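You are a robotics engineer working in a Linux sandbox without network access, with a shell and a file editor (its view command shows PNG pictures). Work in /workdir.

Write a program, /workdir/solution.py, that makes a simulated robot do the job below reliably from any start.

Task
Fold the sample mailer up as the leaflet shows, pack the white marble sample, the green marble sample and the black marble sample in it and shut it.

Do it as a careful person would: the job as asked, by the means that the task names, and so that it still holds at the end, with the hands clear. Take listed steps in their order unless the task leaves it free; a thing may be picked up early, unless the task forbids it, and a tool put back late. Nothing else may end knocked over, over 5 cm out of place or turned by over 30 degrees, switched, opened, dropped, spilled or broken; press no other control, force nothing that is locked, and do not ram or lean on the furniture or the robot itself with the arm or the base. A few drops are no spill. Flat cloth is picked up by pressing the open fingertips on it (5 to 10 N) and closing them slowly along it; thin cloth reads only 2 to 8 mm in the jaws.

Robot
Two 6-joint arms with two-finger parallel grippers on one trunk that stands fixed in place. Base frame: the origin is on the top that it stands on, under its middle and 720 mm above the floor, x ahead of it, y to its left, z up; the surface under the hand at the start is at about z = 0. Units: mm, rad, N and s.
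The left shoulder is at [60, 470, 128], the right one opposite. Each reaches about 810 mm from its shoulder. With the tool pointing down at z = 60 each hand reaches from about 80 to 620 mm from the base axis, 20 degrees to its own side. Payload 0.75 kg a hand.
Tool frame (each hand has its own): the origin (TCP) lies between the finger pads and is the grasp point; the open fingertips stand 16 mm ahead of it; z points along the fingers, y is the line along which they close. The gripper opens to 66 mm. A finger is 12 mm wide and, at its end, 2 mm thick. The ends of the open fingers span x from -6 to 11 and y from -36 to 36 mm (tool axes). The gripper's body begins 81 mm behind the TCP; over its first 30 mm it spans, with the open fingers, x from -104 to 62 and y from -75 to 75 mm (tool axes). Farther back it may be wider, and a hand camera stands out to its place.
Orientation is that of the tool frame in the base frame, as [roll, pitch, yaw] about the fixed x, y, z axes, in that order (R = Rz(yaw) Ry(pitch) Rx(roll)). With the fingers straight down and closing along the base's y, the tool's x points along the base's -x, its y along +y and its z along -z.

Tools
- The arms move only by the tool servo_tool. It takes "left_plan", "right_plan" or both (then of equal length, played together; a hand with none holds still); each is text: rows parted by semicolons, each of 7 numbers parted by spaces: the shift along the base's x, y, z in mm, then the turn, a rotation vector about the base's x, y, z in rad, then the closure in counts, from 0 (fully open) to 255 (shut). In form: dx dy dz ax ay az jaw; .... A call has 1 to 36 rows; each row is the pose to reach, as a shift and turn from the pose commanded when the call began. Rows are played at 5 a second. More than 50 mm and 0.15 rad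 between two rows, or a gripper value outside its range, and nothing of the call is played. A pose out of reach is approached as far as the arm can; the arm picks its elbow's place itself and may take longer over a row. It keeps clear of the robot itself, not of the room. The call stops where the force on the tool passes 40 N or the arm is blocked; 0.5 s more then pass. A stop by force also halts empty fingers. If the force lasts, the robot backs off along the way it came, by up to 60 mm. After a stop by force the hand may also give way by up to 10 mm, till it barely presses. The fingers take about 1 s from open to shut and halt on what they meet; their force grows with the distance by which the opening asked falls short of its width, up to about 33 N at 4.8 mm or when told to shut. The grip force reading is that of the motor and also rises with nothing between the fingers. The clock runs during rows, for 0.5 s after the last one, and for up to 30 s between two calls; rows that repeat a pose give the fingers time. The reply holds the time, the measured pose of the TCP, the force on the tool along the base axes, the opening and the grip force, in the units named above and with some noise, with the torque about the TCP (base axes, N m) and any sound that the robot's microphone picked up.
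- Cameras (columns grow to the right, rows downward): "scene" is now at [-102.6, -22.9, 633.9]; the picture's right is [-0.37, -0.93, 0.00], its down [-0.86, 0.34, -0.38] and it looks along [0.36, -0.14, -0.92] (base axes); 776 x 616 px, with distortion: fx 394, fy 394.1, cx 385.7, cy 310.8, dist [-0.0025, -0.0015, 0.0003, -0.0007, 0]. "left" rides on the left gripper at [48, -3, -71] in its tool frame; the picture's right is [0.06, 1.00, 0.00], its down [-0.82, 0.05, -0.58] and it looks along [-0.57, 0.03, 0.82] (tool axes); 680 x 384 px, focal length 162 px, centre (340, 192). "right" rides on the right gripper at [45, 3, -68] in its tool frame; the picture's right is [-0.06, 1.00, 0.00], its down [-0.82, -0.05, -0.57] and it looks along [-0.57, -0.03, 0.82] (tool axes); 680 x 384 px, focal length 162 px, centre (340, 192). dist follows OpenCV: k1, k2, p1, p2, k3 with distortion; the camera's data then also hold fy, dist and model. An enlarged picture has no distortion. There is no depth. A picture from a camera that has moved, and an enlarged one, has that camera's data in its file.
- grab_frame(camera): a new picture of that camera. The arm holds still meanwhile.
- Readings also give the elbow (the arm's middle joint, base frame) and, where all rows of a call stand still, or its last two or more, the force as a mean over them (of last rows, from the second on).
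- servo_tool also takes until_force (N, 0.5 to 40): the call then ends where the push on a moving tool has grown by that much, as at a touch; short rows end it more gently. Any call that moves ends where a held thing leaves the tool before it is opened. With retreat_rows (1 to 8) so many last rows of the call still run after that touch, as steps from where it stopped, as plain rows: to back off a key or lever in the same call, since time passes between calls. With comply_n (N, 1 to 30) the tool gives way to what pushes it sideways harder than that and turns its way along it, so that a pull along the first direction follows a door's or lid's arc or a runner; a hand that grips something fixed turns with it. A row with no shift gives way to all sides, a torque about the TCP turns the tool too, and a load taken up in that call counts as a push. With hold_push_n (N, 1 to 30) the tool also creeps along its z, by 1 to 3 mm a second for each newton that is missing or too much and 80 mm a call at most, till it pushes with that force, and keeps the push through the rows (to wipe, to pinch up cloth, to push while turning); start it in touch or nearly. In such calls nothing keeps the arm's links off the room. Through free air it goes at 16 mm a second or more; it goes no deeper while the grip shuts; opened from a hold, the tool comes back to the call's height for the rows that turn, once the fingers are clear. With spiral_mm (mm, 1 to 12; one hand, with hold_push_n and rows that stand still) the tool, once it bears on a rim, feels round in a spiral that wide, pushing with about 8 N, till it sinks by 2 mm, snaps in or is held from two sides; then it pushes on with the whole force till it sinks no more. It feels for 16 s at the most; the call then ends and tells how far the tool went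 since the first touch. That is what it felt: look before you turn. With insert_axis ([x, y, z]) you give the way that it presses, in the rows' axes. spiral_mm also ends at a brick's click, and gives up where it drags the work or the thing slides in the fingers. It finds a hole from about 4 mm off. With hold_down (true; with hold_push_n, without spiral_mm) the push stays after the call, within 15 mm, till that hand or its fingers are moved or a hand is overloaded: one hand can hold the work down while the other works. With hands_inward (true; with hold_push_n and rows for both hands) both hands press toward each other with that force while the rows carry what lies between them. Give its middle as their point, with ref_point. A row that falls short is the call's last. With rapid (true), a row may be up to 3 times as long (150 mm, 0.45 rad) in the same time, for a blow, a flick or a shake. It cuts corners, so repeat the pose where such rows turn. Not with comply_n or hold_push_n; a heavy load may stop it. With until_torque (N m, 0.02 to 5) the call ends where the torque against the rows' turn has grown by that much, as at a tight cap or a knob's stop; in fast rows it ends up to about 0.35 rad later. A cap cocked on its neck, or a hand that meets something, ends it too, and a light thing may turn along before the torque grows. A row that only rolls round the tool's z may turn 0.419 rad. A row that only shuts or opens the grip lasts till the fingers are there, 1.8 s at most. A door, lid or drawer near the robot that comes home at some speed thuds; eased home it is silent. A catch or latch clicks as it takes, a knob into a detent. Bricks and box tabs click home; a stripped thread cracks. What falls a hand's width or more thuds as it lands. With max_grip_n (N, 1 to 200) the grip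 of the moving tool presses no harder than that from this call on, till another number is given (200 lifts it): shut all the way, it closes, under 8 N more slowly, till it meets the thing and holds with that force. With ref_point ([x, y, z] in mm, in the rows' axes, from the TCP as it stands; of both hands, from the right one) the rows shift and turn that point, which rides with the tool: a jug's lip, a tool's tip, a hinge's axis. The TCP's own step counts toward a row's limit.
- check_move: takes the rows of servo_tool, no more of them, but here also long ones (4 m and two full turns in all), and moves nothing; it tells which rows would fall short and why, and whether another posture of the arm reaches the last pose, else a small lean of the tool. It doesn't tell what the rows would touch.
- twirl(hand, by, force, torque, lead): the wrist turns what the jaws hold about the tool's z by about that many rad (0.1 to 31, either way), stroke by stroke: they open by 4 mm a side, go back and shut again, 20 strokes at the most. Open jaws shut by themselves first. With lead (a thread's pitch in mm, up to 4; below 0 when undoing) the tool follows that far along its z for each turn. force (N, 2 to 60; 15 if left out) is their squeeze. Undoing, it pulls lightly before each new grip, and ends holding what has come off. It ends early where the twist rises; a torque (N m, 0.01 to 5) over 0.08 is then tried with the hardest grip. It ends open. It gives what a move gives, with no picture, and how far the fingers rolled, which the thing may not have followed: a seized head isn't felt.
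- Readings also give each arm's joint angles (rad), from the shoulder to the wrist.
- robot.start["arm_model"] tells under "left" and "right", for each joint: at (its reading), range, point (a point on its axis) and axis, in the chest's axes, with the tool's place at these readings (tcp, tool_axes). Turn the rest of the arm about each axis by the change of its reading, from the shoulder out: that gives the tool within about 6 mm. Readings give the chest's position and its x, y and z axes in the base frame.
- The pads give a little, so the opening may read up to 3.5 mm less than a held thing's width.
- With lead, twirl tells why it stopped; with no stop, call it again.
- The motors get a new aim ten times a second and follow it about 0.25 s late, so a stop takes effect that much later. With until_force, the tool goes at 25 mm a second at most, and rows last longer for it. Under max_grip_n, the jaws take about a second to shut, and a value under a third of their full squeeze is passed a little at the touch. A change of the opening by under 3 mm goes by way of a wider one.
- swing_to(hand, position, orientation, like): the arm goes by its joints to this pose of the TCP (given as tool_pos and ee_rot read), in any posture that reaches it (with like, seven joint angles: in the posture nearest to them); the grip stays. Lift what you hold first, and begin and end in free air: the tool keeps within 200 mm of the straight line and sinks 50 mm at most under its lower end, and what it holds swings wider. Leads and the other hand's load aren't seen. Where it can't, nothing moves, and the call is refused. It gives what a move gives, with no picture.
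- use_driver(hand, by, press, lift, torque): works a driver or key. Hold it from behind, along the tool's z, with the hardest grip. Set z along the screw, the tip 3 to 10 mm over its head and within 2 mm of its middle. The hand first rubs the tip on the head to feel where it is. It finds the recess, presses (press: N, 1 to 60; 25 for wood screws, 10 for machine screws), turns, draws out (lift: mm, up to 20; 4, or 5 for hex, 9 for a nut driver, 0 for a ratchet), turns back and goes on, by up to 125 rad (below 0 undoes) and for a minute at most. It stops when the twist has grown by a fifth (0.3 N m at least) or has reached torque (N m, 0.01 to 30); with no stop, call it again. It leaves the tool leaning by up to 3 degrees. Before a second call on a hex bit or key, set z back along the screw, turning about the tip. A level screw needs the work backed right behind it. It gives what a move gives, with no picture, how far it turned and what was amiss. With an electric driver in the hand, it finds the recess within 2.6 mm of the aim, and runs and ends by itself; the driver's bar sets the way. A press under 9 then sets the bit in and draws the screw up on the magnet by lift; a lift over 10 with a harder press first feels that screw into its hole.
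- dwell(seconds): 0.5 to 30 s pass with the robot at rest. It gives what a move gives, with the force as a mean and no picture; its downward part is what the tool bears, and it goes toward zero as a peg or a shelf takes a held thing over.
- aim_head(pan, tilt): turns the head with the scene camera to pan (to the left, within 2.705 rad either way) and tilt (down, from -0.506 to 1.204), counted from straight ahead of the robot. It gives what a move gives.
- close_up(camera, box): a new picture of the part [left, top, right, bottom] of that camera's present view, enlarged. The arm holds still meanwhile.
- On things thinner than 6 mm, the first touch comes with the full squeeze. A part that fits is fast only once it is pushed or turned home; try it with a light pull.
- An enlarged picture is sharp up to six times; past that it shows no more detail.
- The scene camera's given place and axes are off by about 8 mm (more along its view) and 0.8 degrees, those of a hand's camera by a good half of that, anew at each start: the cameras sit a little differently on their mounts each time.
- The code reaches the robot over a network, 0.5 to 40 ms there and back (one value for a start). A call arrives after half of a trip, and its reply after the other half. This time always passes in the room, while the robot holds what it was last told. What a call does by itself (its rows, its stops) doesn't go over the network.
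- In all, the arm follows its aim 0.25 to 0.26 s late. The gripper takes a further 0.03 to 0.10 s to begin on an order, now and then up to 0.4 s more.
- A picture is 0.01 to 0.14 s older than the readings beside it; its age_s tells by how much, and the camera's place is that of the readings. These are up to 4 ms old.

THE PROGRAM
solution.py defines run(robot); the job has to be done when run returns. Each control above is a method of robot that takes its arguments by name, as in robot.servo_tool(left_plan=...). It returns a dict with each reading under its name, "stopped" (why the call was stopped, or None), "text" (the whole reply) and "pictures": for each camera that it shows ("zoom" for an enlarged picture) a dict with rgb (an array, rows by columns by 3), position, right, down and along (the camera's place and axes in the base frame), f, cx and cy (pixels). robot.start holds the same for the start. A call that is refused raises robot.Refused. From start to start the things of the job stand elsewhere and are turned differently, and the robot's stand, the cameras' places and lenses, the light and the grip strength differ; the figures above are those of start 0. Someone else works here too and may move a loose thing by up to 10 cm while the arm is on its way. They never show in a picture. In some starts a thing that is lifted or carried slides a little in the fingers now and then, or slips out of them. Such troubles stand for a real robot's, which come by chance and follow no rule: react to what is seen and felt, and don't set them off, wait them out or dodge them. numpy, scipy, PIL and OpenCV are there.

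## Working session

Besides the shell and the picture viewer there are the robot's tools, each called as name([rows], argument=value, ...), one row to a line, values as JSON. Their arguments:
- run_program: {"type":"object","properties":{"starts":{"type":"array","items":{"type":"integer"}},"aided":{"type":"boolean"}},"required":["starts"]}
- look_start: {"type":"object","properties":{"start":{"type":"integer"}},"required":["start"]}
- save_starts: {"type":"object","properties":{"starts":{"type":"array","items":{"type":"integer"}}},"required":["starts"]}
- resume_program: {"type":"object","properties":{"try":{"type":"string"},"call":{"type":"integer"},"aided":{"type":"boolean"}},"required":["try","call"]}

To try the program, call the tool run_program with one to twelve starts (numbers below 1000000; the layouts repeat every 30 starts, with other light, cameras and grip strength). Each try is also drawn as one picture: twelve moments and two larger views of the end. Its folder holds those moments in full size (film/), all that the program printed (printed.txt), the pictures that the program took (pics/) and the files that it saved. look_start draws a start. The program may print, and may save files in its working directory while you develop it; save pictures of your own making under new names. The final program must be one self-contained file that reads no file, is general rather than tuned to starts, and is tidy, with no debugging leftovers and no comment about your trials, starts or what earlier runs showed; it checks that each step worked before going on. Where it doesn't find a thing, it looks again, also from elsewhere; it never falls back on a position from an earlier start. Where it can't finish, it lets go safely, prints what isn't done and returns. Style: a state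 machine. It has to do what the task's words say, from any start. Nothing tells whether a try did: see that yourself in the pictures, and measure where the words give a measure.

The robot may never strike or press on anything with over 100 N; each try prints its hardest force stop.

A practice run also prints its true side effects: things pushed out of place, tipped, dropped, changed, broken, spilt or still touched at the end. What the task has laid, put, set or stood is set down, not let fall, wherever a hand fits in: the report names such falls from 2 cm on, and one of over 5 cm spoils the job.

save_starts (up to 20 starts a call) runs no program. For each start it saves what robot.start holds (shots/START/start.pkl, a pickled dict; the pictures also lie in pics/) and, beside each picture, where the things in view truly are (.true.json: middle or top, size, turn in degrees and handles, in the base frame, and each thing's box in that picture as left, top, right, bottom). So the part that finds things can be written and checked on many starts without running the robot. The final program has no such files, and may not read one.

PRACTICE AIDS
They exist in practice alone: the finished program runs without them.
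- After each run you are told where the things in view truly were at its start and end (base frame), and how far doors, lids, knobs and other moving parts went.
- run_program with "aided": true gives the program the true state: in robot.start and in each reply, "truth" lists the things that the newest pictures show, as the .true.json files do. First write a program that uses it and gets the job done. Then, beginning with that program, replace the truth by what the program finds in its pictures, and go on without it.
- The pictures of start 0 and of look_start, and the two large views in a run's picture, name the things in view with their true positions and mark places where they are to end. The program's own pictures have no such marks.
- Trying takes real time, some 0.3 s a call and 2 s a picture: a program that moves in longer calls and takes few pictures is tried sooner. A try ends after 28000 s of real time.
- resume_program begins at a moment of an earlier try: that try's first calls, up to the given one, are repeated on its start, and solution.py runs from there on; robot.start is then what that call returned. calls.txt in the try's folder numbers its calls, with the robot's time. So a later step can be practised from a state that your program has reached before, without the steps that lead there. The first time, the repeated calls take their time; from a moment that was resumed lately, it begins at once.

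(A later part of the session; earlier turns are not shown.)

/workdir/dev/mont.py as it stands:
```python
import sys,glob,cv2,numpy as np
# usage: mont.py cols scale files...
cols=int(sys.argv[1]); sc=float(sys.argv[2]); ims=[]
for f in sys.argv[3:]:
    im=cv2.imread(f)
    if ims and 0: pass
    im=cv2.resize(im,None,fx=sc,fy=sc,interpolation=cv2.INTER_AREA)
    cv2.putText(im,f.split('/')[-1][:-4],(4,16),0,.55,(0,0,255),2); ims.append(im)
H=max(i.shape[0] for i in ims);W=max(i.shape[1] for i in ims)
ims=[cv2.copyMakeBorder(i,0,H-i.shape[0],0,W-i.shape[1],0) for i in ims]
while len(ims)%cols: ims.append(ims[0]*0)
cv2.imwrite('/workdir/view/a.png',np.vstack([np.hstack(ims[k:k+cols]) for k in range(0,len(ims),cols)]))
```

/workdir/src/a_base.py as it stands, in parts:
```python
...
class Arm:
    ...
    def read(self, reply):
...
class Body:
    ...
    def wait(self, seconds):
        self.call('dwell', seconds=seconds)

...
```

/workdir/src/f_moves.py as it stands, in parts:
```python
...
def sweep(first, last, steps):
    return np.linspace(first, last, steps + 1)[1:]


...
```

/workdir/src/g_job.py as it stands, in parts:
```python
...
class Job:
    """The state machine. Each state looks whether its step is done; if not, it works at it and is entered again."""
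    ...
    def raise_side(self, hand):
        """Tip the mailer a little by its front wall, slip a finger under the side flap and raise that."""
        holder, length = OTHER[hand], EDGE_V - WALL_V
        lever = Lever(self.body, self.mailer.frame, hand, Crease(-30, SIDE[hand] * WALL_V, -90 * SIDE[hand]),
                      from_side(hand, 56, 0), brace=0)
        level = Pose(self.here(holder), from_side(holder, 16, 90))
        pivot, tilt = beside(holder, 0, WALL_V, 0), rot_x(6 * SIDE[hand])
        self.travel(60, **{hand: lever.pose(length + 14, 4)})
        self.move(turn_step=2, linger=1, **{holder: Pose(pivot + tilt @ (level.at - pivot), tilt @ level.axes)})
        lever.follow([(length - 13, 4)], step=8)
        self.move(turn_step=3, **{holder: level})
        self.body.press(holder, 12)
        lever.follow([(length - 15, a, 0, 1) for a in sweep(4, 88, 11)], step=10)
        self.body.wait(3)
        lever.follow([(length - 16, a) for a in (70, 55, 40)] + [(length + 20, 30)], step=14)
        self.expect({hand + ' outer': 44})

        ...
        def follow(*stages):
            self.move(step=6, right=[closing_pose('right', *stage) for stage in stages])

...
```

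```bash
cd /workdir; cat > dev/r1.py <<'E'
RESUME = ('053_start47', 441); STOP = 'pack'
WATCH = {'raise_side': (('left', 'zoom'), 'fw bw low lwt liw')}
def _stop(s, *a): raise StopIteration
Job.roll_side = _stop
E
./mk dbg2.py r1.py
```

```text
(no output)
```

resume_program(try="053_start47", call=441, aided=true)

```text
start 47: the program ran to its end; ended at 751 s after 21 calls; force stops 0; side effects: mailer front is still touched; picture: runs/054_start47/film.png
truly, at the start (base frame, mm): sample mailer middle [61.0, -285.0, 2.0], turned -73.0 degrees; marble sample middle [266.0, -11.0, 8.0], turned -158.0 degrees; sample mailer inside top [65.0, -284.0, 3.0], turned -73.0 degrees; marble sample middle [419.0, 94.0, 8.0], turned -171.0 degrees; marble sample middle [157.0, 151.0, 8.0], turned 11.0 degrees; tumbler barrel middle [415.0, 425.0, 50.0], turned -90.0 degrees; thumb nut middle [395.0, 315.0, 8.0], turned 90.0 degrees; sample mailer right lid wing middle [253.0, -328.0, 2.0], turned to 0.0 degrees (shut 90.0, open 0.0); barrel lid middle [295.0, 315.0, 13.0], turned -90.0 degrees; sample mailer right back ear middle [174.0, -365.0, 2.0], turned to 0.0 degrees (shut 90.0, open 0.0); bearing block middle [240.0, 585.0, 14.0], turned -93.0 degrees; tumbler frame middle [365.0, 663.0, 48.0], turned -90.0 degrees; sample mailer right inner wall middle [115.0, -458.0, 2.0], turned to 0.0 degrees (shut 90.0, open 0.0); leaflet middle [629.0, 640.0, 133.0], turned -90.0 degrees; bearing block middle [240.0, 645.0, 14.0], turned -80.0 degrees; leaflet middle [521.0, -255.0, 133.0], turned -69.0 degrees
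truly, at the end (base frame, mm): sample mailer middle [216.0, 10.0, 2.0], turned -89.0 degrees; marble sample middle [111.0, 259.0, 8.0], turned -84.0 degrees; sample mailer inside top [220.0, 10.0, 3.0], turned -89.0 degrees; marble sample middle [52.0, 260.0, 8.0], turned -83.0 degrees; marble sample middle [-7.0, 263.0, 8.0], turned 96.0 degrees; sample mailer right front ear middle [186.0, -76.0, 30.0], turned to 89.5 degrees (shut 90.0, open 0.0); sample mailer front wall middle [159.0, 8.0, 30.0], turned to 88.5 degrees (shut 90.0, open 0.0); sample mailer right inner wall middle [218.0, -72.0, 32.0], turned to 96.9 degrees (shut 90.0, open 0.0); sample mailer right wall top middle [218.0, -75.0, 60.0], turned to 82.3 degrees (shut 90.0, open 0.0); sample mailer right outer wall middle [218.0, -79.0, 31.0], turned to 89.5 degrees (shut 90.0, open 0.0); sample mailer left inner wall middle [212.0, 188.0, 21.0], turned to -1.0 degrees (shut 90.0, open 0.0); sample mailer right back ear middle [253.0, -74.0, 32.0], turned to 89.6 degrees (shut 90.0, open 0.0); sample mailer left wall top middle [212.0, 159.0, 9.0], turned to 17.9 degrees (shut 90.0, open 0.0); sample mailer back wall middle [276.0, 11.0, 31.0], turned to 83.3 degrees (shut 90.0, open 0.0); sample mailer left front ear middle [181.0, 99.0, 30.0], turned to 77.6 degrees (shut 90.0, open 0.0); sample mailer left outer wall middle [213.0, 127.0, 5.0], turned to 5.9 degrees (shut 90.0, open 0.0)
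truly, parts that move: sample mailer right lid wing turns from 90 (shut) to 0 (open) degrees: 0 at the start, 0 to 0.3 on the way, 0.2 at the end; sample mailer right back ear turns from 90 (shut) to 0 (open) degrees: 0 at the start, 0 to 89.6 on the way, 89.6 at the end; sample mailer right inner wall turns from 90 (shut) to 0 (open) degrees: 0 at the start, 0 to 109 on the way, 96.9 at the end; sample mailer left inner wall turns from 90 (shut) to 0 (open) degrees: 0.2 at the start, -1 to 2 on the way, -1 at the end; sample mailer left lid wing turns from 90 (shut) to 0 (open) degrees: 0.1 at the start, 0.1 to 0.1 on the way, 0.1 at the end; sample mailer left wall top turns from 90 (shut) to 0 (open) degrees: 0.7 at the start, 0.6 to 17.9 on the way, 17.9 at the end; sample mailer left back ear turns from 90 (shut) to 0 (open) degrees: 69.6 at the start, 69.5 to 69.8 on the way, 69.8 at the end; sample mailer left outer wall turns from 90 (shut) to 0 (open) degrees: 0.7 at the start, 0.4 to 5.9 on the way, 5.9 at the end
```

```bash
cd /workdir; dev/L 054_start47 0 2000 170; ls runs/054_start47/pics/*.png | tail; python3 dev/mont.py 2 1 $(ls runs/054_start47/pics/*.png | tail -4)
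```

```text
/workdir/runs/054_start47
#441 t0 STATE side_walls cpu 0
#442 t0 look (213.4 1.5 2.2) bare 17 b=85 lo=-3 lt=2 li=-0 ro=89
#442 t0 true (214 10 2) low=1 lwt=1
#454 t736 w raise_side 1562 fw=90 bw=84 low=1 lwt=1 liw=0 | r F[ 0. 3. -2.] g1.6
#458 t739 w raise_side 1564 fw=90 low=5 lwt=2 liw=2 | r F[-1. -4. 1.] g1.6
#462 t751 END cpu 2
#462 t751 true (216 10 1) bw=83 fw=88 lfe=78 liw=-1 low=6 lwt=18 rbe=90 rfe=90 riw=97 row=90 rwt=82
#462 t751 [('(111 259 -84)', 8, 0, ((-101), (251))), ('(52 260 -83)', 8, 0, ((-160), (253))), ('(-7 263 96)', 8, 0, ((-219), (257)))]
runs/054_start47/pics/494_zoom.png
runs/054_start47/pics/505_left.png
runs/054_start47/pics/506_zoom.png
runs/054_start47/pics/509_left.png
runs/054_start47/pics/510_zoom.png
```

View /workdir/view/a.png

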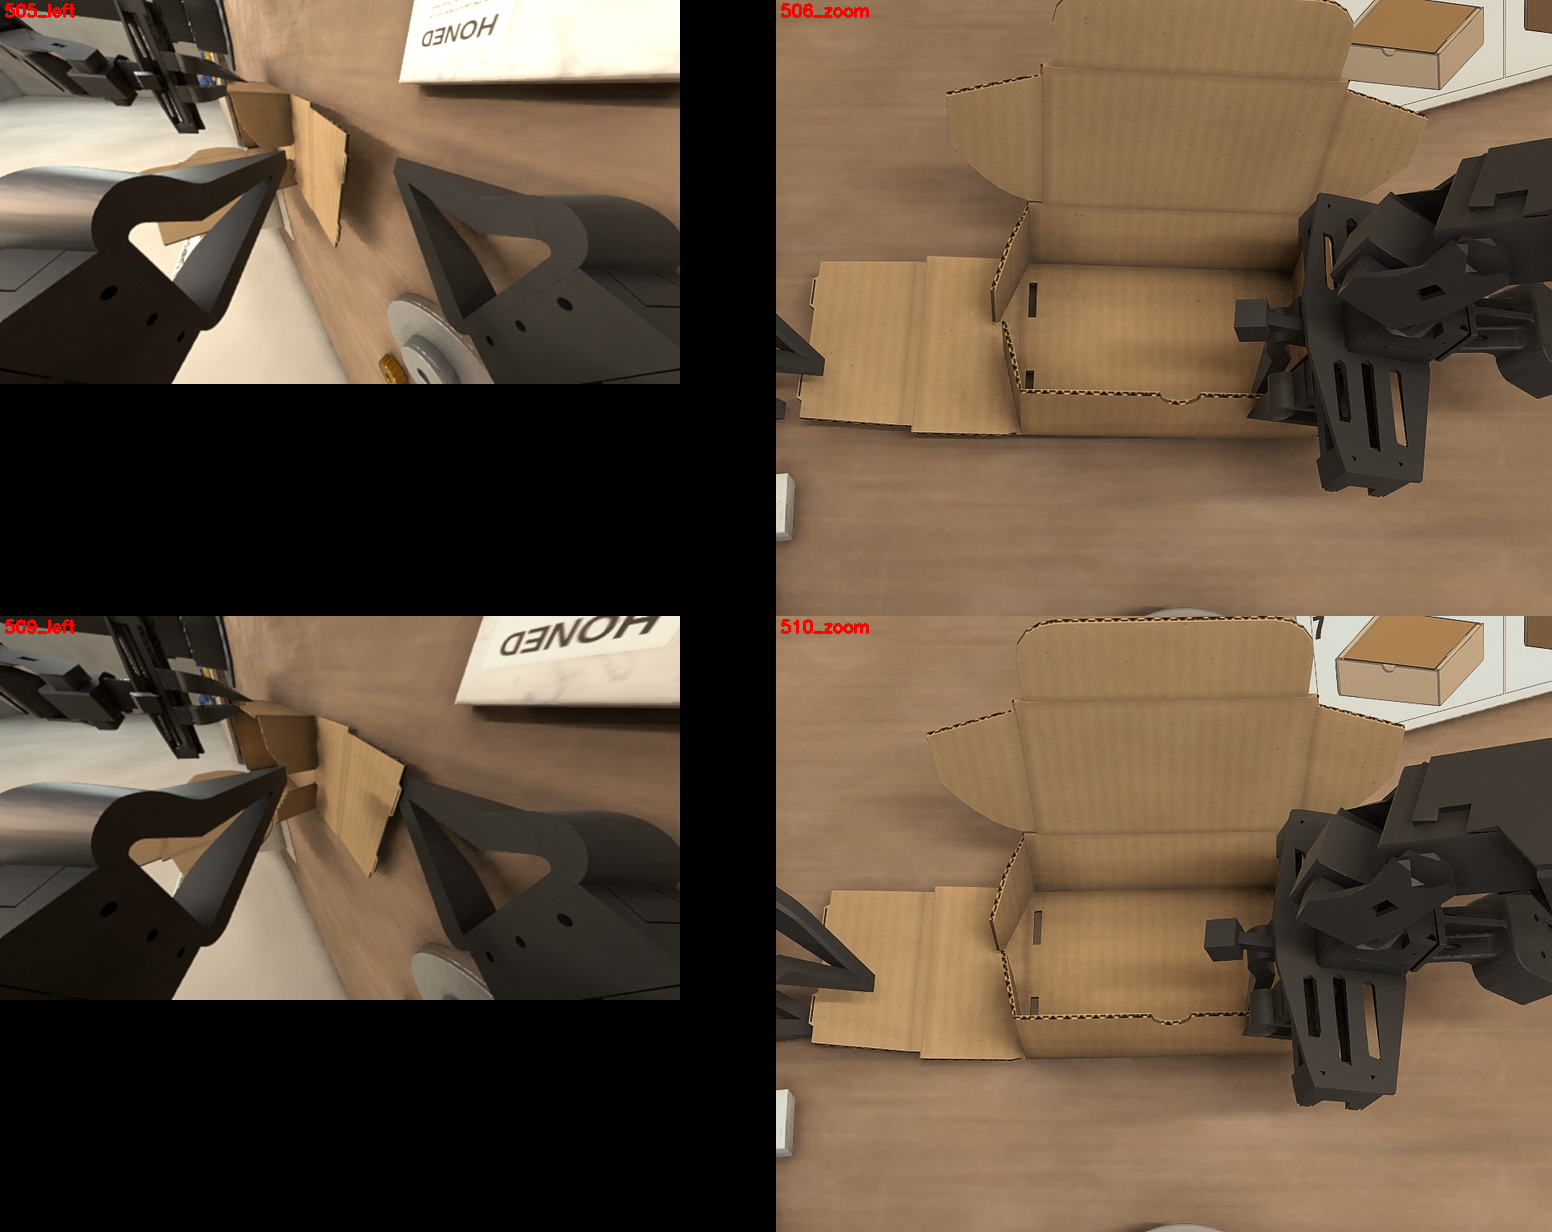

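```bash
cd /workdir; python3 - <<'E'
p='src/g_job.py'; s=open(p).read()
s=s.replace("""        lever.follow([(length - 13, 4)], step=8)
""","""        lever.follow([(length - 18, 4)], step=8)
""")
s=s.replace("""        lever.follow([(length - 15, a, 0, 1) for a in sweep(4, 88, 11)], step=10)
        self.body.wait(3)
        lever.follow([(length - 16, a) for a in (70, 55, 40)] + [(length + 20, 30)], step=14)
""","""        lever.follow([(np.interp(a, (4, 32), (length - 18, 64)), a, 0, 1) for a in sweep(4, 88, 12)], step=8)
        self.body.wait(3)
        lever.follow([(64, a) for a in (70, 55, 40, 30)] + [(length + 20, 28)], step=14)
""")
open(p,'w').write(s)
E
cat > dev/r1.py <<'E'
RESUME = ('053_start47', 441)
WATCH = {'raise_side': (('left',), 'fw bw low lwt liw lbe lfe'), 'roll_side': (('left', 'right'), 'fw bw low lwt liw'), 'wait': 1}
E
./mk dbg2.py r1.py
```

```text
(no output)
```

resume_program(try="053_start47", call=441, aided=true)

```text
start 47: the program ran to its end; ended at 1092 s after 213 calls; force stops 0; side effects: none; picture: runs/055_start47/film.png
truly, at the start (base frame, mm): sample mailer middle [61.0, -285.0, 2.0], turned -73.0 degrees; marble sample middle [266.0, -11.0, 8.0], turned -158.0 degrees; sample mailer inside top [65.0, -284.0, 3.0], turned -73.0 degrees; marble sample middle [419.0, 94.0, 8.0], turned -171.0 degrees; marble sample middle [157.0, 151.0, 8.0], turned 11.0 degrees; tumbler barrel middle [415.0, 425.0, 50.0], turned -90.0 degrees; thumb nut middle [395.0, 315.0, 8.0], turned 90.0 degrees; sample mailer right lid wing middle [253.0, -328.0, 2.0], turned to 0.0 degrees (shut 90.0, open 0.0); barrel lid middle [295.0, 315.0, 13.0], turned -90.0 degrees; sample mailer right back ear middle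 [174.0, -365.0, 2.0], turned to 0.0 degrees (shut 90.0, open 0.0); bearing block middle [240.0, 585.0, 14.0], turned -93.0 degrees; tumbler frame middle [365.0, 663.0, 48.0], turned -90.0 degrees; sample mailer right inner wall middle [115.0, -458.0, 2.0], turned to 0.0 degrees (shut 90.0, open 0.0); leaflet middle [629.0, 640.0, 133.0], turned -90.0 degrees; bearing block middle [240.0, 645.0, 14.0], turned -80.0 degrees; leaflet middle [521.0, -255.0, 133.0], turned -69.0 degrees
truly, at the end (base frame, mm): sample mailer middle [212.0, 12.0, 2.0], turned -88.0 degrees; sample mailer inside top [216.0, 12.0, 3.0], turned -88.0 degrees; barrel lid middle [292.0, 318.0, 13.0], turned -91.0 degrees; tumbler barrel middle [415.0, 425.0, 50.0], turned -90.0 degrees; bearing block middle [240.0, 585.0, 14.0], turned -93.0 degrees; thumb nut middle [395.0, 315.0, 8.0], turned 90.0 degrees; bearing block middle [240.0, 645.0, 14.0], turned -80.0 degrees; leaflet middle [531.0, -253.0, 133.0], turned -72.0 degrees; sample mailer left wall top middle [209.0, 97.0, 60.0], turned to 80.4 degrees (shut 90.0, open 0.0); bearing block middle [240.0, 705.0, 14.0], turned -98.0 degrees; sample mailer left outer wall middle [209.0, 100.0, 31.0], turned to 89.6 degrees (shut 90.0, open 0.0); tumbler frame middle [365.0, 663.0, 48.0], turned -90.0 degrees; sample mailer left inner wall middle [209.0, 93.0, 32.0], turned to 98.8 degrees (shut 90.0, open 0.0); sample mailer left front ear middle [176.0, 96.0, 30.0], turned to 89.5 degrees (shut 90.0, open 0.0); sample mailer left lid wing middle [212.0, 87.0, 36.0], turned to 94.3 degrees (shut 90.0, open 0.0); sample mailer right wall top middle [215.0, -73.0, 60.0], turned to 82.4 degrees (shut 90.0, open 0.0)
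truly, parts that move: sample mailer right lid wing turns from 90 (shut) to 0 (open) degrees: 0 at the start, -0.1 to 156.9 on the way, 93.6 at the end; sample mailer right back ear turns from 90 (shut) to 0 (open) degrees: 0 at the start, 0 to 89.7 on the way, 89.5 at the end; sample mailer right inner wall turns from 90 (shut) to 0 (open) degrees: 0 at the start, 0 to 96.9 on the way, 96.8 at the end; sample mailer left inner wall turns from 90 (shut) to 0 (open) degrees: 0.2 at the start, 0.2 to 105.9 on the way, 98.8 at the end; sample mailer left lid wing turns from 90 (shut) to 0 (open) degrees: 0.1 at the start, -0.7 to 160.9 on the way, 94.3 at the end; sample mailer left wall top turns from 90 (shut) to 0 (open) degrees: 0.6 at the start, 0.6 to 89.5 on the way, 80.4 at the end; sample mailer left outer wall turns from 90 (shut) to 0 (open) degrees: 0.7 at the start, 0.7 to 89.8 on the way, 89.6 at the end; sample mailer right wall top turns from 90 (shut) to 0 (open) degrees: 82.3 at the start, 82.3 to 82.4 on the way, 82.4 at the end
The mailer is folded, packed and shut.
```

```bash
cd /workdir; dev/L 055_start47 0 2000 150 | head -70
```

```text
/workdir/runs/055_start47
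#441 t0 STATE side_walls cpu 0
#442 t0 look (213.5 1.4 2.2) bare 19 b=85 lo=-3 lt=0 li=2 ro=89
#442 t0 true (214 10 2) low=1 lwt=1
#453 t736 w raise_side 1562 fw=90 bw=84 low=1 lwt=1 liw=0 lbe=70 lfe=77 | r F[ 1. 3. -2.] g1.9
#456 t739 w raise_side 1564 fw=90 bw=84 low=6 lwt=3 liw=2 lbe=70 lfe=77 | r F[-0. -4. 2.] g1.9
#461 t748 wait raise_side:1567<side_walls:1498 fw=88 riw=97 rwt=82 row=90 lfe=89 low=88 lbe=89 rbe=90 rfe=90
#469 t764 w roll_side 1579 fw=88 low=85 lwt=4 liw=4 | l F[-0. 3. -0.] g65.8
#472 t768 w roll_side 1581 fw=88 low=88 lwt=89 liw=39 | l F[-1. 2. 2.] g48.0
#482 t784 !! lock_side:1594<side_walls:1501 heard: click, click
#489 t799 STATE side_walls cpu 2
#490 t799 look (215 1.8 2.1) bare 0 b=84 lo=91 ro=89
#490 t799 true (215 10 2) low=90 lwt=80
#490 t799 STATE pack cpu 2
#491 t799 look (215.5 1.7 2.1) bare 0 l=1 t=-2
#491 t799 true (215 10 2) low=90 lwt=80
#492 t799 samples green 0.95 (49.3 251.7 97.2) white 0.93 (109 249.5 95.7) black 0.93 (-9.1 254.2 96.3)
#492 t799 true (111 259 -84) (52 260 -83) (-7 263 96)
#494 t806 samples white 0.96 (110.4 248 96.2) black 0.79 (197.4 205.1 122.9) green 0.70 (51.4 250.7 96.6)
#494 t806 true (111 259 -84) (52 260 -83) (-7 263 96)
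#496 t808 samples white 0.96 (110.5 248.1 95.9) black 0.80 (185.9 216.5 123.8)
#496 t808 true (111 259 -84) (52 260 -83) (-7 263 96)
#516 t837 STATE pack cpu 5
#517 t837 look (215.6 1.6 2.1) bare 0 l=1 t=-2
#517 t837 true (215 10 2) low=90 lwt=80
#518 t837 samples green 0.95 (49.4 251.7 97.2) black 0.93 (-9.1 254.4 96.2) white 0.83 (223.1 -24.2 0.6)
#518 t837 true (222 -14 -178) (52 260 -83) (-7 263 96)
#520 t842 samples green 0.95 (50.7 249.6 96.6) black 0.79 (138 209.1 125.7) black 0.70 (-7 252.2 95.7)
#520 t842 true (222 -14 -178) (52 260 -83) (-7 263 96)
#522 t844 samples green 0.95 (50.7 249.9 97.1) black 0.78 (126.2 220 125)
#522 t844 true (222 -14 -178) (52 260 -83) (-7 263 96)
#546 t880 STATE pack cpu 7
#547 t880 look (215.6 1.7 2.1) bare 0 l=1 t=-2
#547 t880 true (215 10 2) low=90 lwt=80
#548 t880 samples green 0.96 (218.4 51.1 0.2) black 0.94 (-9.3 254.3 95.9) white 0.83 (225.5 -46.9 0.5)
#548 t880 true (225 -36 -176) (219 60 -180) (-7 263 96)
#550 t886 samples black 0.92 (-8.7 252.7 95.5) black 0.80 (75.3 210 123.3)
#550 t886 true (225 -36 -176) (219 60 -180) (-7 263 96)
#552 t887 samples black 0.89 (-8 252.9 96.4) black 0.80 (66.4 220.8 123)
#552 t887 true (225 -36 -176) (219 60 -180) (-7 263 96)
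#576 t920 STATE pack cpu 10
#577 t920 look (215.8 1.6 2.1) bare 0 l=1 t=-3
#577 t920 true (215 10 2) low=90 lwt=80
#577 t920 STATE tuck_flap cpu 11
#578 t920 look (215.6 1.6 2.2) bare 0 l=1 t=-3 lw=-1 rw=-1
#578 t920 true (215 10 2) low=90 lwt=80
#597 t961 STATE tuck_flap cpu 12
#598 t961 look (214 0.9 1.4) bare 0 l=2 t=48 lw=-1 rw=0
#598 t961 true (214 9 2) low=90 lwt=80 rlw=1
#598 t961 STATE lid cpu 13
#599 t961 look (213.8 0.9 1.5) bare 0 l=2 t=46 lw=-1 rw=-0
#599 t961 true (214 9 2) low=90 lwt=80 rlw=1
#644 t1072 wait close_lid:1721<lid:1692 tf=86 fw=87 l=94 rfe=90 rwt=82 rlw=94 riw=97 row=90 llw=94 lfe=90 rbe=90
#647 t1079 STATE lid cpu 14
#648 t1079 look (207.5 3.2 1.7) bare 139 l=97 t=78 lw=70 rw=95
#648 t1079 true (212 12 2) lbe=90 liw=99 low=90 lwt=80
#653 t1087 look (210.9 4.7 1.3) bare 160 l=96 t=76
#653 t1087 true (212 12 2) bw=89 fw=87 l=94 lbe=90 lfe=90 liw=99 llw=94 low=90 lwt=80 tf=86
#654 t1092 END cpu 16
#654 t1092 true (212 12 2) lbe=90 low=90 lwt=80
#654 t1092 [('(220 -35 -177)', 11, 0, ((6), (-47))), ('(215 62 179)', 11, 0, ((5), (50))), ('(216 14 2)', 11, 0, ((4), (2)))]
```

```bash
cd /workdir; ./mk dbg2.py
```

```text
(no output)
```

run_program(starts=[60,61,62,64,65,66,67,68,69,70,71,72], aided=true)

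```text
start 60: the program ran to its end; ended at 1009 s after 563 calls; force stops 3, the hardest at 40 N; side effects: none; picture: runs/056_start60/film.png
truly, at the start (base frame, mm): sample mailer middle [109.0, -279.0, 2.0], turned -107.0 degrees; marble sample middle [293.0, 80.0, 8.0], turned 5.0 degrees; sample mailer inside top [113.0, -280.0, 3.0], turned -107.0 degrees; marble sample middle [183.0, 76.0, 8.0], turned 133.0 degrees; marble sample middle [283.0, -63.0, 8.0], turned -33.0 degrees; tumbler barrel middle [415.0, 425.0, 50.0], turned -90.0 degrees; thumb nut middle [395.0, 315.0, 8.0], turned 90.0 degrees; barrel lid middle [295.0, 315.0, 13.0], turned -90.0 degrees; bearing block middle [240.0, 585.0, 14.0], turned -93.0 degrees; tumbler frame middle [365.0, 663.0, 48.0], turned -90.0 degrees; leaflet middle [628.0, 640.0, 133.0], turned -90.0 degrees; sample mailer tuck flap middle [348.0, -352.0, 2.0], turned to -0.0 degrees (shut 90.0, open 0.0); sample mailer right lid wing middle [243.0, -423.0, 2.0], turned to 0.0 degrees (shut 90.0, open 0.0); sample mailer lid middle [271.0, -329.0, 2.0], turned to -0.0 degrees (shut 90.0, open 0.0); sample mailer right back ear middle [158.0, -408.0, 2.0], turned to 0.0 degrees (shut 90.0, open 0.0); sample mailer left lid wing middle [301.0, -235.0, 2.0], turned to 0.0 degrees (shut 90.0, open 0.0)
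truly, at the end (base frame, mm): sample mailer middle [227.0, 20.0, 2.0], turned -91.0 degrees; marble sample middle [2.0, 271.0, 8.0], turned 87.0 degrees; sample mailer inside top [231.0, 20.0, 3.0], turned -91.0 degrees; marble sample middle [61.0, 271.0, 8.0], turned 87.0 degrees; marble sample middle [121.0, 271.0, 8.0], turned 87.0 degrees; barrel lid middle [295.0, 315.0, 13.0], turned -90.0 degrees; tumbler barrel middle [415.0, 425.0, 50.0], turned -90.0 degrees; bearing block middle [240.0, 585.0, 14.0], turned -93.0 degrees; thumb nut middle [395.0, 315.0, 8.0], turned 90.0 degrees; sample mailer left inner wall middle [230.0, 202.0, 2.0], turned to 0.1 degrees (shut 90.0, open 0.0); sample mailer left lid wing middle [299.0, 117.0, 115.0], turned to 0.2 degrees (shut 90.0, open 0.0); sample mailer left wall top middle [230.0, 170.0, 2.0], turned to 0.0 degrees (shut 90.0, open 0.0); bearing block middle [240.0, 645.0, 14.0], turned -80.0 degrees; sample mailer left outer wall middle [229.0, 138.0, 2.0], turned to 0.1 degrees (shut 90.0, open 0.0); sample mailer left front ear middle [189.0, 113.0, 34.0], turned to 74.2 degrees (shut 90.0, open 0.0); sample mailer left back ear middle [265.0, 110.0, 32.0], turned to 77.9 degrees (shut 90.0, open 0.0)
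truly, parts that move: sample mailer tuck flap turns from 90 (shut) to 0 (open) degrees: -0 at the start, -9.4 to 30.6 on the way, -0.6 at the end; sample mailer right lid wing turns from 90 (shut) to 0 (open) degrees: 0 at the start, 0 to 0.2 on the way, 0.2 at the end; sample mailer lid turns from 90 (shut) to 0 (open) degrees: -0 at the start, -0.2 to 10.6 on the way, 1.3 at the end; sample mailer right back ear turns from 90 (shut) to 0 (open) degrees: 0 at the start, -18.6 to 133.3 on the way, 80.4 at the end; sample mailer left lid wing turns from 90 (shut) to 0 (open) degrees: 0 at the start, -0.4 to 0.3 on the way, 0.2 at the end; sample mailer back wall turns from 90 (shut) to 0 (open) degrees: -0 at the start, -0 to 144.6 on the way, 82.3 at the end; sample mailer right outer wall turns from 90 (shut) to 0 (open) degrees: -0 at the start, -2.3 to 90.7 on the way, 50.5 at the end; sample mailer left inner wall turns from 90 (shut) to 0 (open) degrees: 0 at the start, -0.5 to 0.3 on the way, 0.1 at the end
Not done: rolling and locking the side walls; packing the samples; bending the tuck flap; shutting the lid (a hand was stopped: the left hand fell short).

start 61: the program ran to its end; ended at 765 s after 476 calls; force stops 1, the hardest at 40 N; side effects: none; picture: runs/056_start61/film.png
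truly, at the start (base frame, mm): sample mailer middle [74.0, -260.0, 2.0], turned -85.0 degrees; marble sample middle [231.0, 52.0, 8.0], turned 55.0 degrees; sample mailer inside top [78.0, -260.0, 3.0], turned -85.0 degrees; marble sample middle [269.0, -78.0, 8.0], turned -172.0 degrees; marble sample middle [369.0, 60.0, 8.0], turned -118.0 degrees; tumbler barrel middle [415.0, 425.0, 50.0], turned -90.0 degrees; sample mailer right lid wing middle [252.0, -344.0, 2.0], turned to 0.0 degrees (shut 90.0, open 0.0); thumb nut middle [395.0, 315.0, 8.0], turned 90.0 degrees; sample mailer right back ear middle [167.0, -363.0, 2.0], turned to 0.0 degrees (shut 90.0, open 0.0); barrel lid middle [295.0, 315.0, 13.0], turned -90.0 degrees; bearing block middle [240.0, 585.0, 14.0], turned -93.0 degrees; sample mailer tuck flap middle [323.0, -239.0, 2.0], turned to -0.0 degrees (shut 90.0, open 0.0); sample mailer lid middle [243.0, -246.0, 2.0], turned to -0.0 degrees (shut 90.0, open 0.0); tumbler frame middle [365.0, 663.0, 48.0], turned -90.0 degrees; leaflet middle [629.0, 640.0, 133.0], turned -90.0 degrees; bearing block middle [240.0, 645.0, 14.0], turned -80.0 degrees
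truly, at the end (base frame, mm): sample mailer middle [168.0, -59.0, 2.0], turned -19.0 degrees; marble sample middle [62.0, 267.0, 8.0], turned 90.0 degrees; sample mailer inside top [169.0, -56.0, 3.0], turned -19.0 degrees; marble sample middle [122.0, 268.0, 8.0], turned -90.0 degrees; marble sample middle [3.0, 265.0, 8.0], turned -91.0 degrees; barrel lid middle [295.0, 315.0, 13.0], turned -90.0 degrees; tumbler barrel middle [415.0, 425.0, 50.0], turned -90.0 degrees; bearing block middle [240.0, 585.0, 14.0], turned -93.0 degrees; thumb nut middle [395.0, 315.0, 8.0], turned 90.0 degrees; bearing block middle [240.0, 645.0, 14.0], turned -80.0 degrees; sample mailer right front ear middle [251.0, -154.0, 29.0], turned to -5.7 degrees (shut 90.0, open 0.0); bearing block middle [240.0, 705.0, 14.0], turned -98.0 degrees; tumbler frame middle [365.0, 663.0, 48.0], turned -90.0 degrees; sample mailer tuck flap middle [194.0, 17.0, 193.0], turned to 2.5 degrees (shut 90.0, open 0.0); sample mailer right inner wall middle [340.0, -119.0, 2.0], turned to -0.0 degrees (shut 90.0, open 0.0); sample mailer front wall middle [148.0, -116.0, 30.0], turned to 82.4 degrees (shut 90.0, open 0.0)
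truly, parts that move: sample mailer right lid wing turns from 90 (shut) to 0 (open) degrees: 0 at the start, 0 to 0.2 on the way, 0.2 at the end; sample mailer right back ear turns from 90 (shut) to 0 (open) degrees: 0 at the start, -18.4 to 0.4 on the way, -5.3 at the end; sample mailer tuck flap turns from 90 (shut) to 0 (open) degrees: -0 at the start, -8.6 to 29.3 on the way, 2.5 at the end; sample mailer lid turns from 90 (shut) to 0 (open) degrees: -0 at the start, -0 to 14.5 on the way, 0.5 at the end; sample mailer back wall turns from 90 (shut) to 0 (open) degrees: -0 at the start, -0.1 to 144.5 on the way, 82 at the end; sample mailer right outer wall turns from 90 (shut) to 0 (open) degrees: -0 at the start, -1.1 to 0.3 on the way, -0 at the end; sample mailer left lid wing turns from 90 (shut) to 0 (open) degrees: 0 at the start, 0 to 0.2 on the way, 0.2 at the end; sample mailer left back ear turns from 90 (shut) to 0 (open) degrees: 0 at the start, -18.4 to 0.2 on the way, -5.3 at the end
Not done: turning the mailer square; folding the ears in; rolling and locking the side walls; packing the samples; bending the tuck flap; shutting the lid (a hand was stopped: the left hand fell short).

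start 62: the program ran to its end; ended at 171 s after 116 calls; force stops 0; side effects: none; picture: runs/056_start62/film.png
truly, at the start (base frame, mm): sample mailer middle [72.0, -255.0, 2.0], turned -96.0 degrees; marble sample middle [472.0, 5.0, 8.0], turned -123.0 degrees; sample mailer inside top [76.0, -256.0, 3.0], turned -96.0 degrees; marble sample middle [234.0, 56.0, 8.0], turned 136.0 degrees; marble sample middle [126.0, 25.0, 8.0], turned -139.0 degrees; tumbler barrel middle [415.0, 425.0, 50.0], turned -90.0 degrees; thumb nut middle [395.0, 315.0, 8.0], turned 90.0 degrees; barrel lid middle [295.0, 315.0, 13.0], turned -90.0 degrees; bearing block middle [240.0, 585.0, 14.0], turned -93.0 degrees; tumbler frame middle [365.0, 663.0, 48.0], turned -90.0 degrees; leaflet middle [628.0, 640.0, 133.0], turned -90.0 degrees; sample mailer right lid wing middle [231.0, -371.0, 2.0], turned to 0.0 degrees (shut 90.0, open 0.0); sample mailer right back ear middle [144.0, -373.0, 2.0], turned to 0.0 degrees (shut 90.0, open 0.0); sample mailer lid middle [241.0, -273.0, 2.0], turned to -0.0 degrees (shut 90.0, open 0.0); sample mailer tuck flap middle [321.0, -282.0, 2.0], turned to -0.0 degrees (shut 90.0, open 0.0); sample mailer back wall middle [158.0, -264.0, 2.0], turned to -0.0 degrees (shut 90.0, open 0.0)
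truly, at the end (base frame, mm): sample mailer middle [72.0, -255.0, 2.0], turned -96.0 degrees; marble sample middle [472.0, 5.0, 8.0], turned -123.0 degrees; sample mailer inside top [76.0, -256.0, 3.0], turned -96.0 degrees; marble sample middle [234.0, 56.0, 8.0], turned 136.0 degrees; marble sample middle [126.0, 25.0, 8.0], turned -139.0 degrees; barrel lid middle [295.0, 315.0, 13.0], turned -90.0 degrees; sample mailer right lid wing middle [231.0, -371.0, 2.0], turned to 0.0 degrees (shut 90.0, open 0.0); tumbler barrel middle [415.0, 425.0, 50.0], turned -90.0 degrees; bearing block middle [240.0, 585.0, 14.0], turned -93.0 degrees; thumb nut middle [395.0, 315.0, 8.0], turned 90.0 degrees; sample mailer tuck flap middle [321.0, -282.0, 2.0], turned to -0.0 degrees (shut 90.0, open 0.0); sample mailer right back ear middle [144.0, -373.0, 2.0], turned to 0.0 degrees (shut 90.0, open 0.0); sample mailer lid middle [241.0, -273.0, 2.0], turned to -0.0 degrees (shut 90.0, open 0.0); sample mailer back wall middle [158.0, -264.0, 2.0], turned to -0.0 degrees (shut 90.0, open 0.0); bearing block middle [240.0, 645.0, 14.0], turned -80.0 degrees; leaflet middle [519.0, -279.0, 133.0], turned -100.0 degrees
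truly, parts that move: sample mailer right lid wing turns from 90 (shut) to 0 (open) degrees: 0 at the start, 0 to 0 on the way, 0 at the end; sample mailer right back ear turns from 90 (shut) to 0 (open) degrees: 0 at the start, 0 to 0 on the way, 0 at the end; sample mailer lid turns from 90 (shut) to 0 (open) degrees: -0 at the start, -0 to -0 on the way, -0 at the end; sample mailer tuck flap turns from 90 (shut) to 0 (open) degrees: -0 at the start, -0 to -0 on the way, -0 at the end; sample mailer back wall turns from 90 (shut) to 0 (open) degrees: -0 at the start, -0 to -0 on the way, -0 at the end; sample mailer right outer wall turns from 90 (shut) to 0 (open) degrees: -0 at the start, -0 to -0 on the way, -0 at the end; sample mailer left inner wall turns from 90 (shut) to 0 (open) degrees: 0 at the start, 0 to 0 on the way, 0 at the end; sample mailer left back ear turns from 90 (shut) to 0 (open) degrees: 0 at the start, 0 to 0 on the way, 0 at the end
Not done: making room for the mailer; sliding the blank between the arms; calibrating the arms; raising the front wall; raising the back wall; turning the mailer square; folding the ears in; rolling and locking the side walls; packing the samples; bending the tuck flap; shutting the lid (a sample is not where it was seen).

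start 64: the program ran to its end; ended at 1146 s after 659 calls; force stops 0; side effects: none; picture: runs/056_start64/film.png
truly, at the start (base frame, mm): sample mailer middle [91.0, -269.0, 2.0], turned -108.0 degrees; marble sample middle [362.0, -88.0, 8.0], turned 136.0 degrees; sample mailer inside top [95.0, -270.0, 3.0], turned -108.0 degrees; marble sample middle [171.0, -30.0, 8.0], turned 154.0 degrees; marble sample middle [406.0, 58.0, 8.0], turned -23.0 degrees; tumbler barrel middle [415.0, 375.0, 50.0], turned -90.0 degrees; tumbler frame middle [365.0, 613.0, 48.0], turned -90.0 degrees; bearing block middle [240.0, 535.0, 14.0], turned -93.0 degrees; bearing block middle [240.0, 595.0, 14.0], turned -80.0 degrees; leaflet middle [628.0, 590.0, 133.0], turned -90.0 degrees; thumb nut middle [395.0, 265.0, 8.0], turned 90.0 degrees; barrel lid middle [295.0, 265.0, 13.0], turned -90.0 degrees; sample mailer tuck flap middle [329.0, -346.0, 2.0], turned to -0.0 degrees (shut 90.0, open 0.0); sample mailer lid middle [252.0, -321.0, 2.0], turned to -0.0 degrees (shut 90.0, open 0.0); sample mailer right lid wing middle [223.0, -415.0, 2.0], turned to 0.0 degrees (shut 90.0, open 0.0); sample mailer left lid wing middle [284.0, -228.0, 2.0], turned to 0.0 degrees (shut 90.0, open 0.0)
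truly, at the end (base frame, mm): sample mailer middle [229.0, -7.0, 2.0], turned -89.0 degrees; sample mailer inside top [233.0, -7.0, 3.0], turned -89.0 degrees; bearing block middle [240.0, 535.0, 14.0], turned -93.0 degrees; tumbler barrel middle [415.0, 375.0, 50.0], turned -90.0 degrees; barrel lid middle [294.0, 269.0, 13.0], turned -91.0 degrees; bearing block middle [240.0, 595.0, 14.0], turned -80.0 degrees; thumb nut middle [395.0, 265.0, 8.0], turned 90.0 degrees; bearing block middle [240.0, 655.0, 14.0], turned -98.0 degrees; tumbler frame middle [365.0, 613.0, 48.0], turned -90.0 degrees; leaflet middle [585.0, -275.0, 133.0], turned -98.0 degrees; sample mailer left wall top middle [228.0, 78.0, 60.0], turned to 79.4 degrees (shut 90.0, open 0.0); bearing block middle [240.0, 715.0, 14.0], turned -85.0 degrees; sample mailer left outer wall middle [228.0, 81.0, 31.0], turned to 89.6 degrees (shut 90.0, open 0.0); sample mailer right wall top middle [230.0, -93.0, 60.0], turned to 80.0 degrees (shut 90.0, open 0.0); sample mailer left inner wall middle [228.0, 74.0, 32.0], turned to 99.8 degrees (shut 90.0, open 0.0); sample mailer left front ear middle [195.0, 77.0, 31.0], turned to 89.5 degrees (shut 90.0, open 0.0)
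truly, parts that move: sample mailer tuck flap turns from 90 (shut) to 0 (open) degrees: -0 at the start, -9.4 to 105.3 on the way, 85.9 at the end; sample mailer lid turns from 90 (shut) to 0 (open) degrees: -0 at the start, -0.7 to 93.4 on the way, 93.3 at the end; sample mailer right lid wing turns from 90 (shut) to 0 (open) degrees: 0 at the start, 0 to 171.3 on the way, 89 at the end; sample mailer left lid wing turns from 90 (shut) to 0 (open) degrees: 0 at the start, -0.7 to 162.3 on the way, 91.9 at the end; sample mailer back wall turns from 90 (shut) to 0 (open) degrees: -0 at the start, -0 to 143.9 on the way, 89.1 at the end; sample mailer right back ear turns from 90 (shut) to 0 (open) degrees: 0 at the start, -16.8 to 137.2 on the way, 89.5 at the end; sample mailer left inner wall turns from 90 (shut) to 0 (open) degrees: 0 at the start, 0 to 109.9 on the way, 99.8 at the end; sample mailer left wall top turns from 90 (shut) to 0 (open) degrees: 0 at the start, -0.3 to 89.4 on the way, 79.4 at the end
The mailer is folded, packed and shut.

start 65: the program ran to its end; ended at 1143 s after 650 calls; force stops 0; side effects: none; picture: runs/056_start65/film.png
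truly, at the start (base frame, mm): sample mailer middle [175.0, -325.0, 2.0], turned -102.0 degrees; marble sample middle [102.0, 48.0, 8.0], turned -111.0 degrees; sample mailer inside top [179.0, -325.0, 3.0], turned -102.0 degrees; marble sample middle [265.0, -75.0, 8.0], turned -72.0 degrees; marble sample middle [292.0, 95.0, 8.0], turned -152.0 degrees; tumbler barrel middle [415.0, 425.0, 50.0], turned -90.0 degrees; sample mailer right lid wing middle [321.0, -457.0, 2.0], turned to 0.0 degrees (shut 90.0, open 0.0); sample mailer lid middle [341.0, -361.0, 2.0], turned to -0.0 degrees (shut 90.0, open 0.0); sample mailer tuck flap middle [419.0, -378.0, 2.0], turned to -0.0 degrees (shut 90.0, open 0.0); sample mailer right back ear middle [234.0, -450.0, 2.0], turned to 0.0 degrees (shut 90.0, open 0.0); thumb nut middle [395.0, 315.0, 8.0], turned 90.0 degrees; sample mailer back wall middle [259.0, -343.0, 2.0], turned to -0.0 degrees (shut 90.0, open 0.0); barrel lid middle [295.0, 315.0, 13.0], turned -90.0 degrees; sample mailer left lid wing middle [362.0, -265.0, 2.0], turned to 0.0 degrees (shut 90.0, open 0.0); leaflet middle [554.0, -250.0, 133.0], turned -89.0 degrees; tumbler frame middle [365.0, 663.0, 48.0], turned -90.0 degrees
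truly, at the end (base frame, mm): sample mailer middle [222.0, 2.0, 2.0], turned -84.0 degrees; sample mailer inside top [226.0, 3.0, 3.0], turned -84.0 degrees; barrel lid middle [295.0, 315.0, 13.0], turned -90.0 degrees; tumbler barrel middle [415.0, 425.0, 50.0], turned -90.0 degrees; bearing block middle [240.0, 585.0, 14.0], turned -93.0 degrees; thumb nut middle [395.0, 315.0, 8.0], turned 90.0 degrees; bearing block middle [240.0, 645.0, 14.0], turned -80.0 degrees; leaflet middle [554.0, -250.0, 133.0], turned -89.0 degrees; bearing block middle [240.0, 705.0, 14.0], turned -98.0 degrees; sample mailer left wall top middle [213.0, 87.0, 60.0], turned to 80.2 degrees (shut 90.0, open 0.0); tumbler frame middle [365.0, 663.0, 48.0], turned -90.0 degrees; sample mailer left outer wall middle [213.0, 90.0, 31.0], turned to 89.6 degrees (shut 90.0, open 0.0); sample mailer left inner wall middle [214.0, 83.0, 32.0], turned to 99.0 degrees (shut 90.0, open 0.0); sample mailer left lid wing middle [218.0, 78.0, 36.0], turned to 93.6 degrees (shut 90.0, open 0.0); sample mailer left front ear middle [180.0, 84.0, 31.0], turned to 89.5 degrees (shut 90.0, open 0.0); sample mailer right wall top middle [230.0, -82.0, 60.0], turned to 80.3 degrees (shut 90.0, open 0.0)
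truly, parts that move: sample mailer right lid wing turns from 90 (shut) to 0 (open) degrees: 0 at the start, -0.8 to 157.8 on the way, 94.1 at the end; sample mailer lid turns from 90 (shut) to 0 (open) degrees: -0 at the start, -0 to 94.1 on the way, 94.1 at the end; sample mailer tuck flap turns from 90 (shut) to 0 (open) degrees: -0 at the start, -9.8 to 110.3 on the way, 85.1 at the end; sample mailer right back ear turns from 90 (shut) to 0 (open) degrees: 0 at the start, -23.2 to 132.6 on the way, 89.5 at the end; sample mailer back wall turns from 90 (shut) to 0 (open) degrees: -0 at the start, -0 to 146.4 on the way, 88.3 at the end; sample mailer left lid wing turns from 90 (shut) to 0 (open) degrees: 0 at the start, -1.3 to 157.1 on the way, 93.6 at the end; sample mailer left back ear turns from 90 (shut) to 0 (open) degrees: 0 at the start, -23.2 to 130.9 on the way, 89.5 at the end; sample mailer right outer wall turns from 90 (shut) to 0 (open) degrees: -0 at the start, -0.1 to 90.2 on the way, 89.6 at the end
The mailer is folded, packed and shut.

start 66: the program ran to its end; ended at 422 s after 318 calls; force stops 0; side effects: none; picture: runs/056_start66/film.png
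truly, at the start (base frame, mm): sample mailer middle [107.0, -240.0, 2.0], turned -114.0 degrees; marble sample middle [180.0, 37.0, 8.0], turned 163.0 degrees; sample mailer inside top [111.0, -242.0, 3.0], turned -114.0 degrees; marble sample middle [243.0, 137.0, 8.0], turned -84.0 degrees; marble sample middle [280.0, -41.0, 8.0], turned 114.0 degrees; tumbler barrel middle [415.0, 425.0, 50.0], turned -90.0 degrees; thumb nut middle [395.0, 315.0, 8.0], turned 90.0 degrees; barrel lid middle [295.0, 315.0, 13.0], turned -90.0 degrees; bearing block middle [240.0, 585.0, 14.0], turned -93.0 degrees; tumbler frame middle [365.0, 663.0, 48.0], turned -90.0 degrees; bearing block middle [240.0, 645.0, 14.0], turned -80.0 degrees; leaflet middle [629.0, 640.0, 133.0], turned -90.0 degrees; sample mailer right lid wing middle [222.0, -400.0, 2.0], turned to 0.0 degrees (shut 90.0, open 0.0); sample mailer tuck flap middle [335.0, -343.0, 2.0], turned to -0.0 degrees (shut 90.0, open 0.0); sample mailer lid middle [262.0, -310.0, 2.0], turned to -0.0 degrees (shut 90.0, open 0.0); bearing block middle [240.0, 705.0, 14.0], turned -98.0 degrees
truly, at the end (base frame, mm): sample mailer middle [107.0, -240.0, 2.0], turned -114.0 degrees; marble sample middle [180.0, 37.0, 8.0], turned 163.0 degrees; sample mailer inside top [111.0, -242.0, 3.0], turned -114.0 degrees; marble sample middle [-15.0, 265.0, 8.0], turned 97.0 degrees; marble sample middle [280.0, -41.0, 8.0], turned 114.0 degrees; barrel lid middle [295.0, 315.0, 13.0], turned -90.0 degrees; sample mailer right lid wing middle [222.0, -400.0, 2.0], turned to 0.0 degrees (shut 90.0, open 0.0); tumbler barrel middle [415.0, 425.0, 50.0], turned -90.0 degrees; sample mailer tuck flap middle [335.0, -343.0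, 2.0], turned to -0.0 degrees (shut 90.0, open 0.0); sample mailer lid middle [262.0, -310.0, 2.0], turned to -0.0 degrees (shut 90.0, open 0.0); thumb nut middle [395.0, 315.0, 8.0], turned 90.0 degrees; bearing block middle [240.0, 585.0, 14.0], turned -93.0 degrees; sample mailer right back ear middle [139.0, -375.0, 2.0], turned to 0.0 degrees (shut 90.0, open 0.0); sample mailer back wall middle [185.0, -276.0, 2.0], turned to -0.0 degrees (shut 90.0, open 0.0); sample mailer left lid wing middle [303.0, -221.0, 2.0], turned to 0.0 degrees (shut 90.0, open 0.0); bearing block middle [240.0, 645.0, 14.0], turned -80.0 degrees
truly, parts that move: sample mailer right lid wing turns from 90 (shut) to 0 (open) degrees: 0 at the start, 0 to 0 on the way, 0 at the end; sample mailer tuck flap turns from 90 (shut) to 0 (open) degrees: -0 at the start, -0 to -0 on the way, -0 at the end; sample mailer lid turns from 90 (shut) to 0 (open) degrees: -0 at the start, -0 to -0 on the way, -0 at the end; sample mailer right back ear turns from 90 (shut) to 0 (open) degrees: 0 at the start, 0 to 0 on the way, 0 at the end; sample mailer back wall turns from 90 (shut) to 0 (open) degrees: -0 at the start, -0 to -0 on the way, -0 at the end; sample mailer left lid wing turns from 90 (shut) to 0 (open) degrees: 0 at the start, 0 to 0 on the way, 0 at the end; sample mailer left inner wall turns from 90 (shut) to 0 (open) degrees: 0 at the start, 0 to 0 on the way, 0 at the end; sample mailer left wall top turns from 90 (shut) to 0 (open) degrees: 0 at the start, 0 to 0 on the way, 0 at the end
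Not done: making room for the mailer; sliding the blank between the arms; calibrating the arms; raising the front wall; raising the back wall; turning the mailer square; folding the ears in; rolling and locking the side walls; packing the samples; bending the tuck flap; shutting the lid (a sample is not where it was seen).

start 67: the program ran to its end; ended at 414 s after 308 calls; force stops 0; side effects: none; picture: runs/056_start67/film.png
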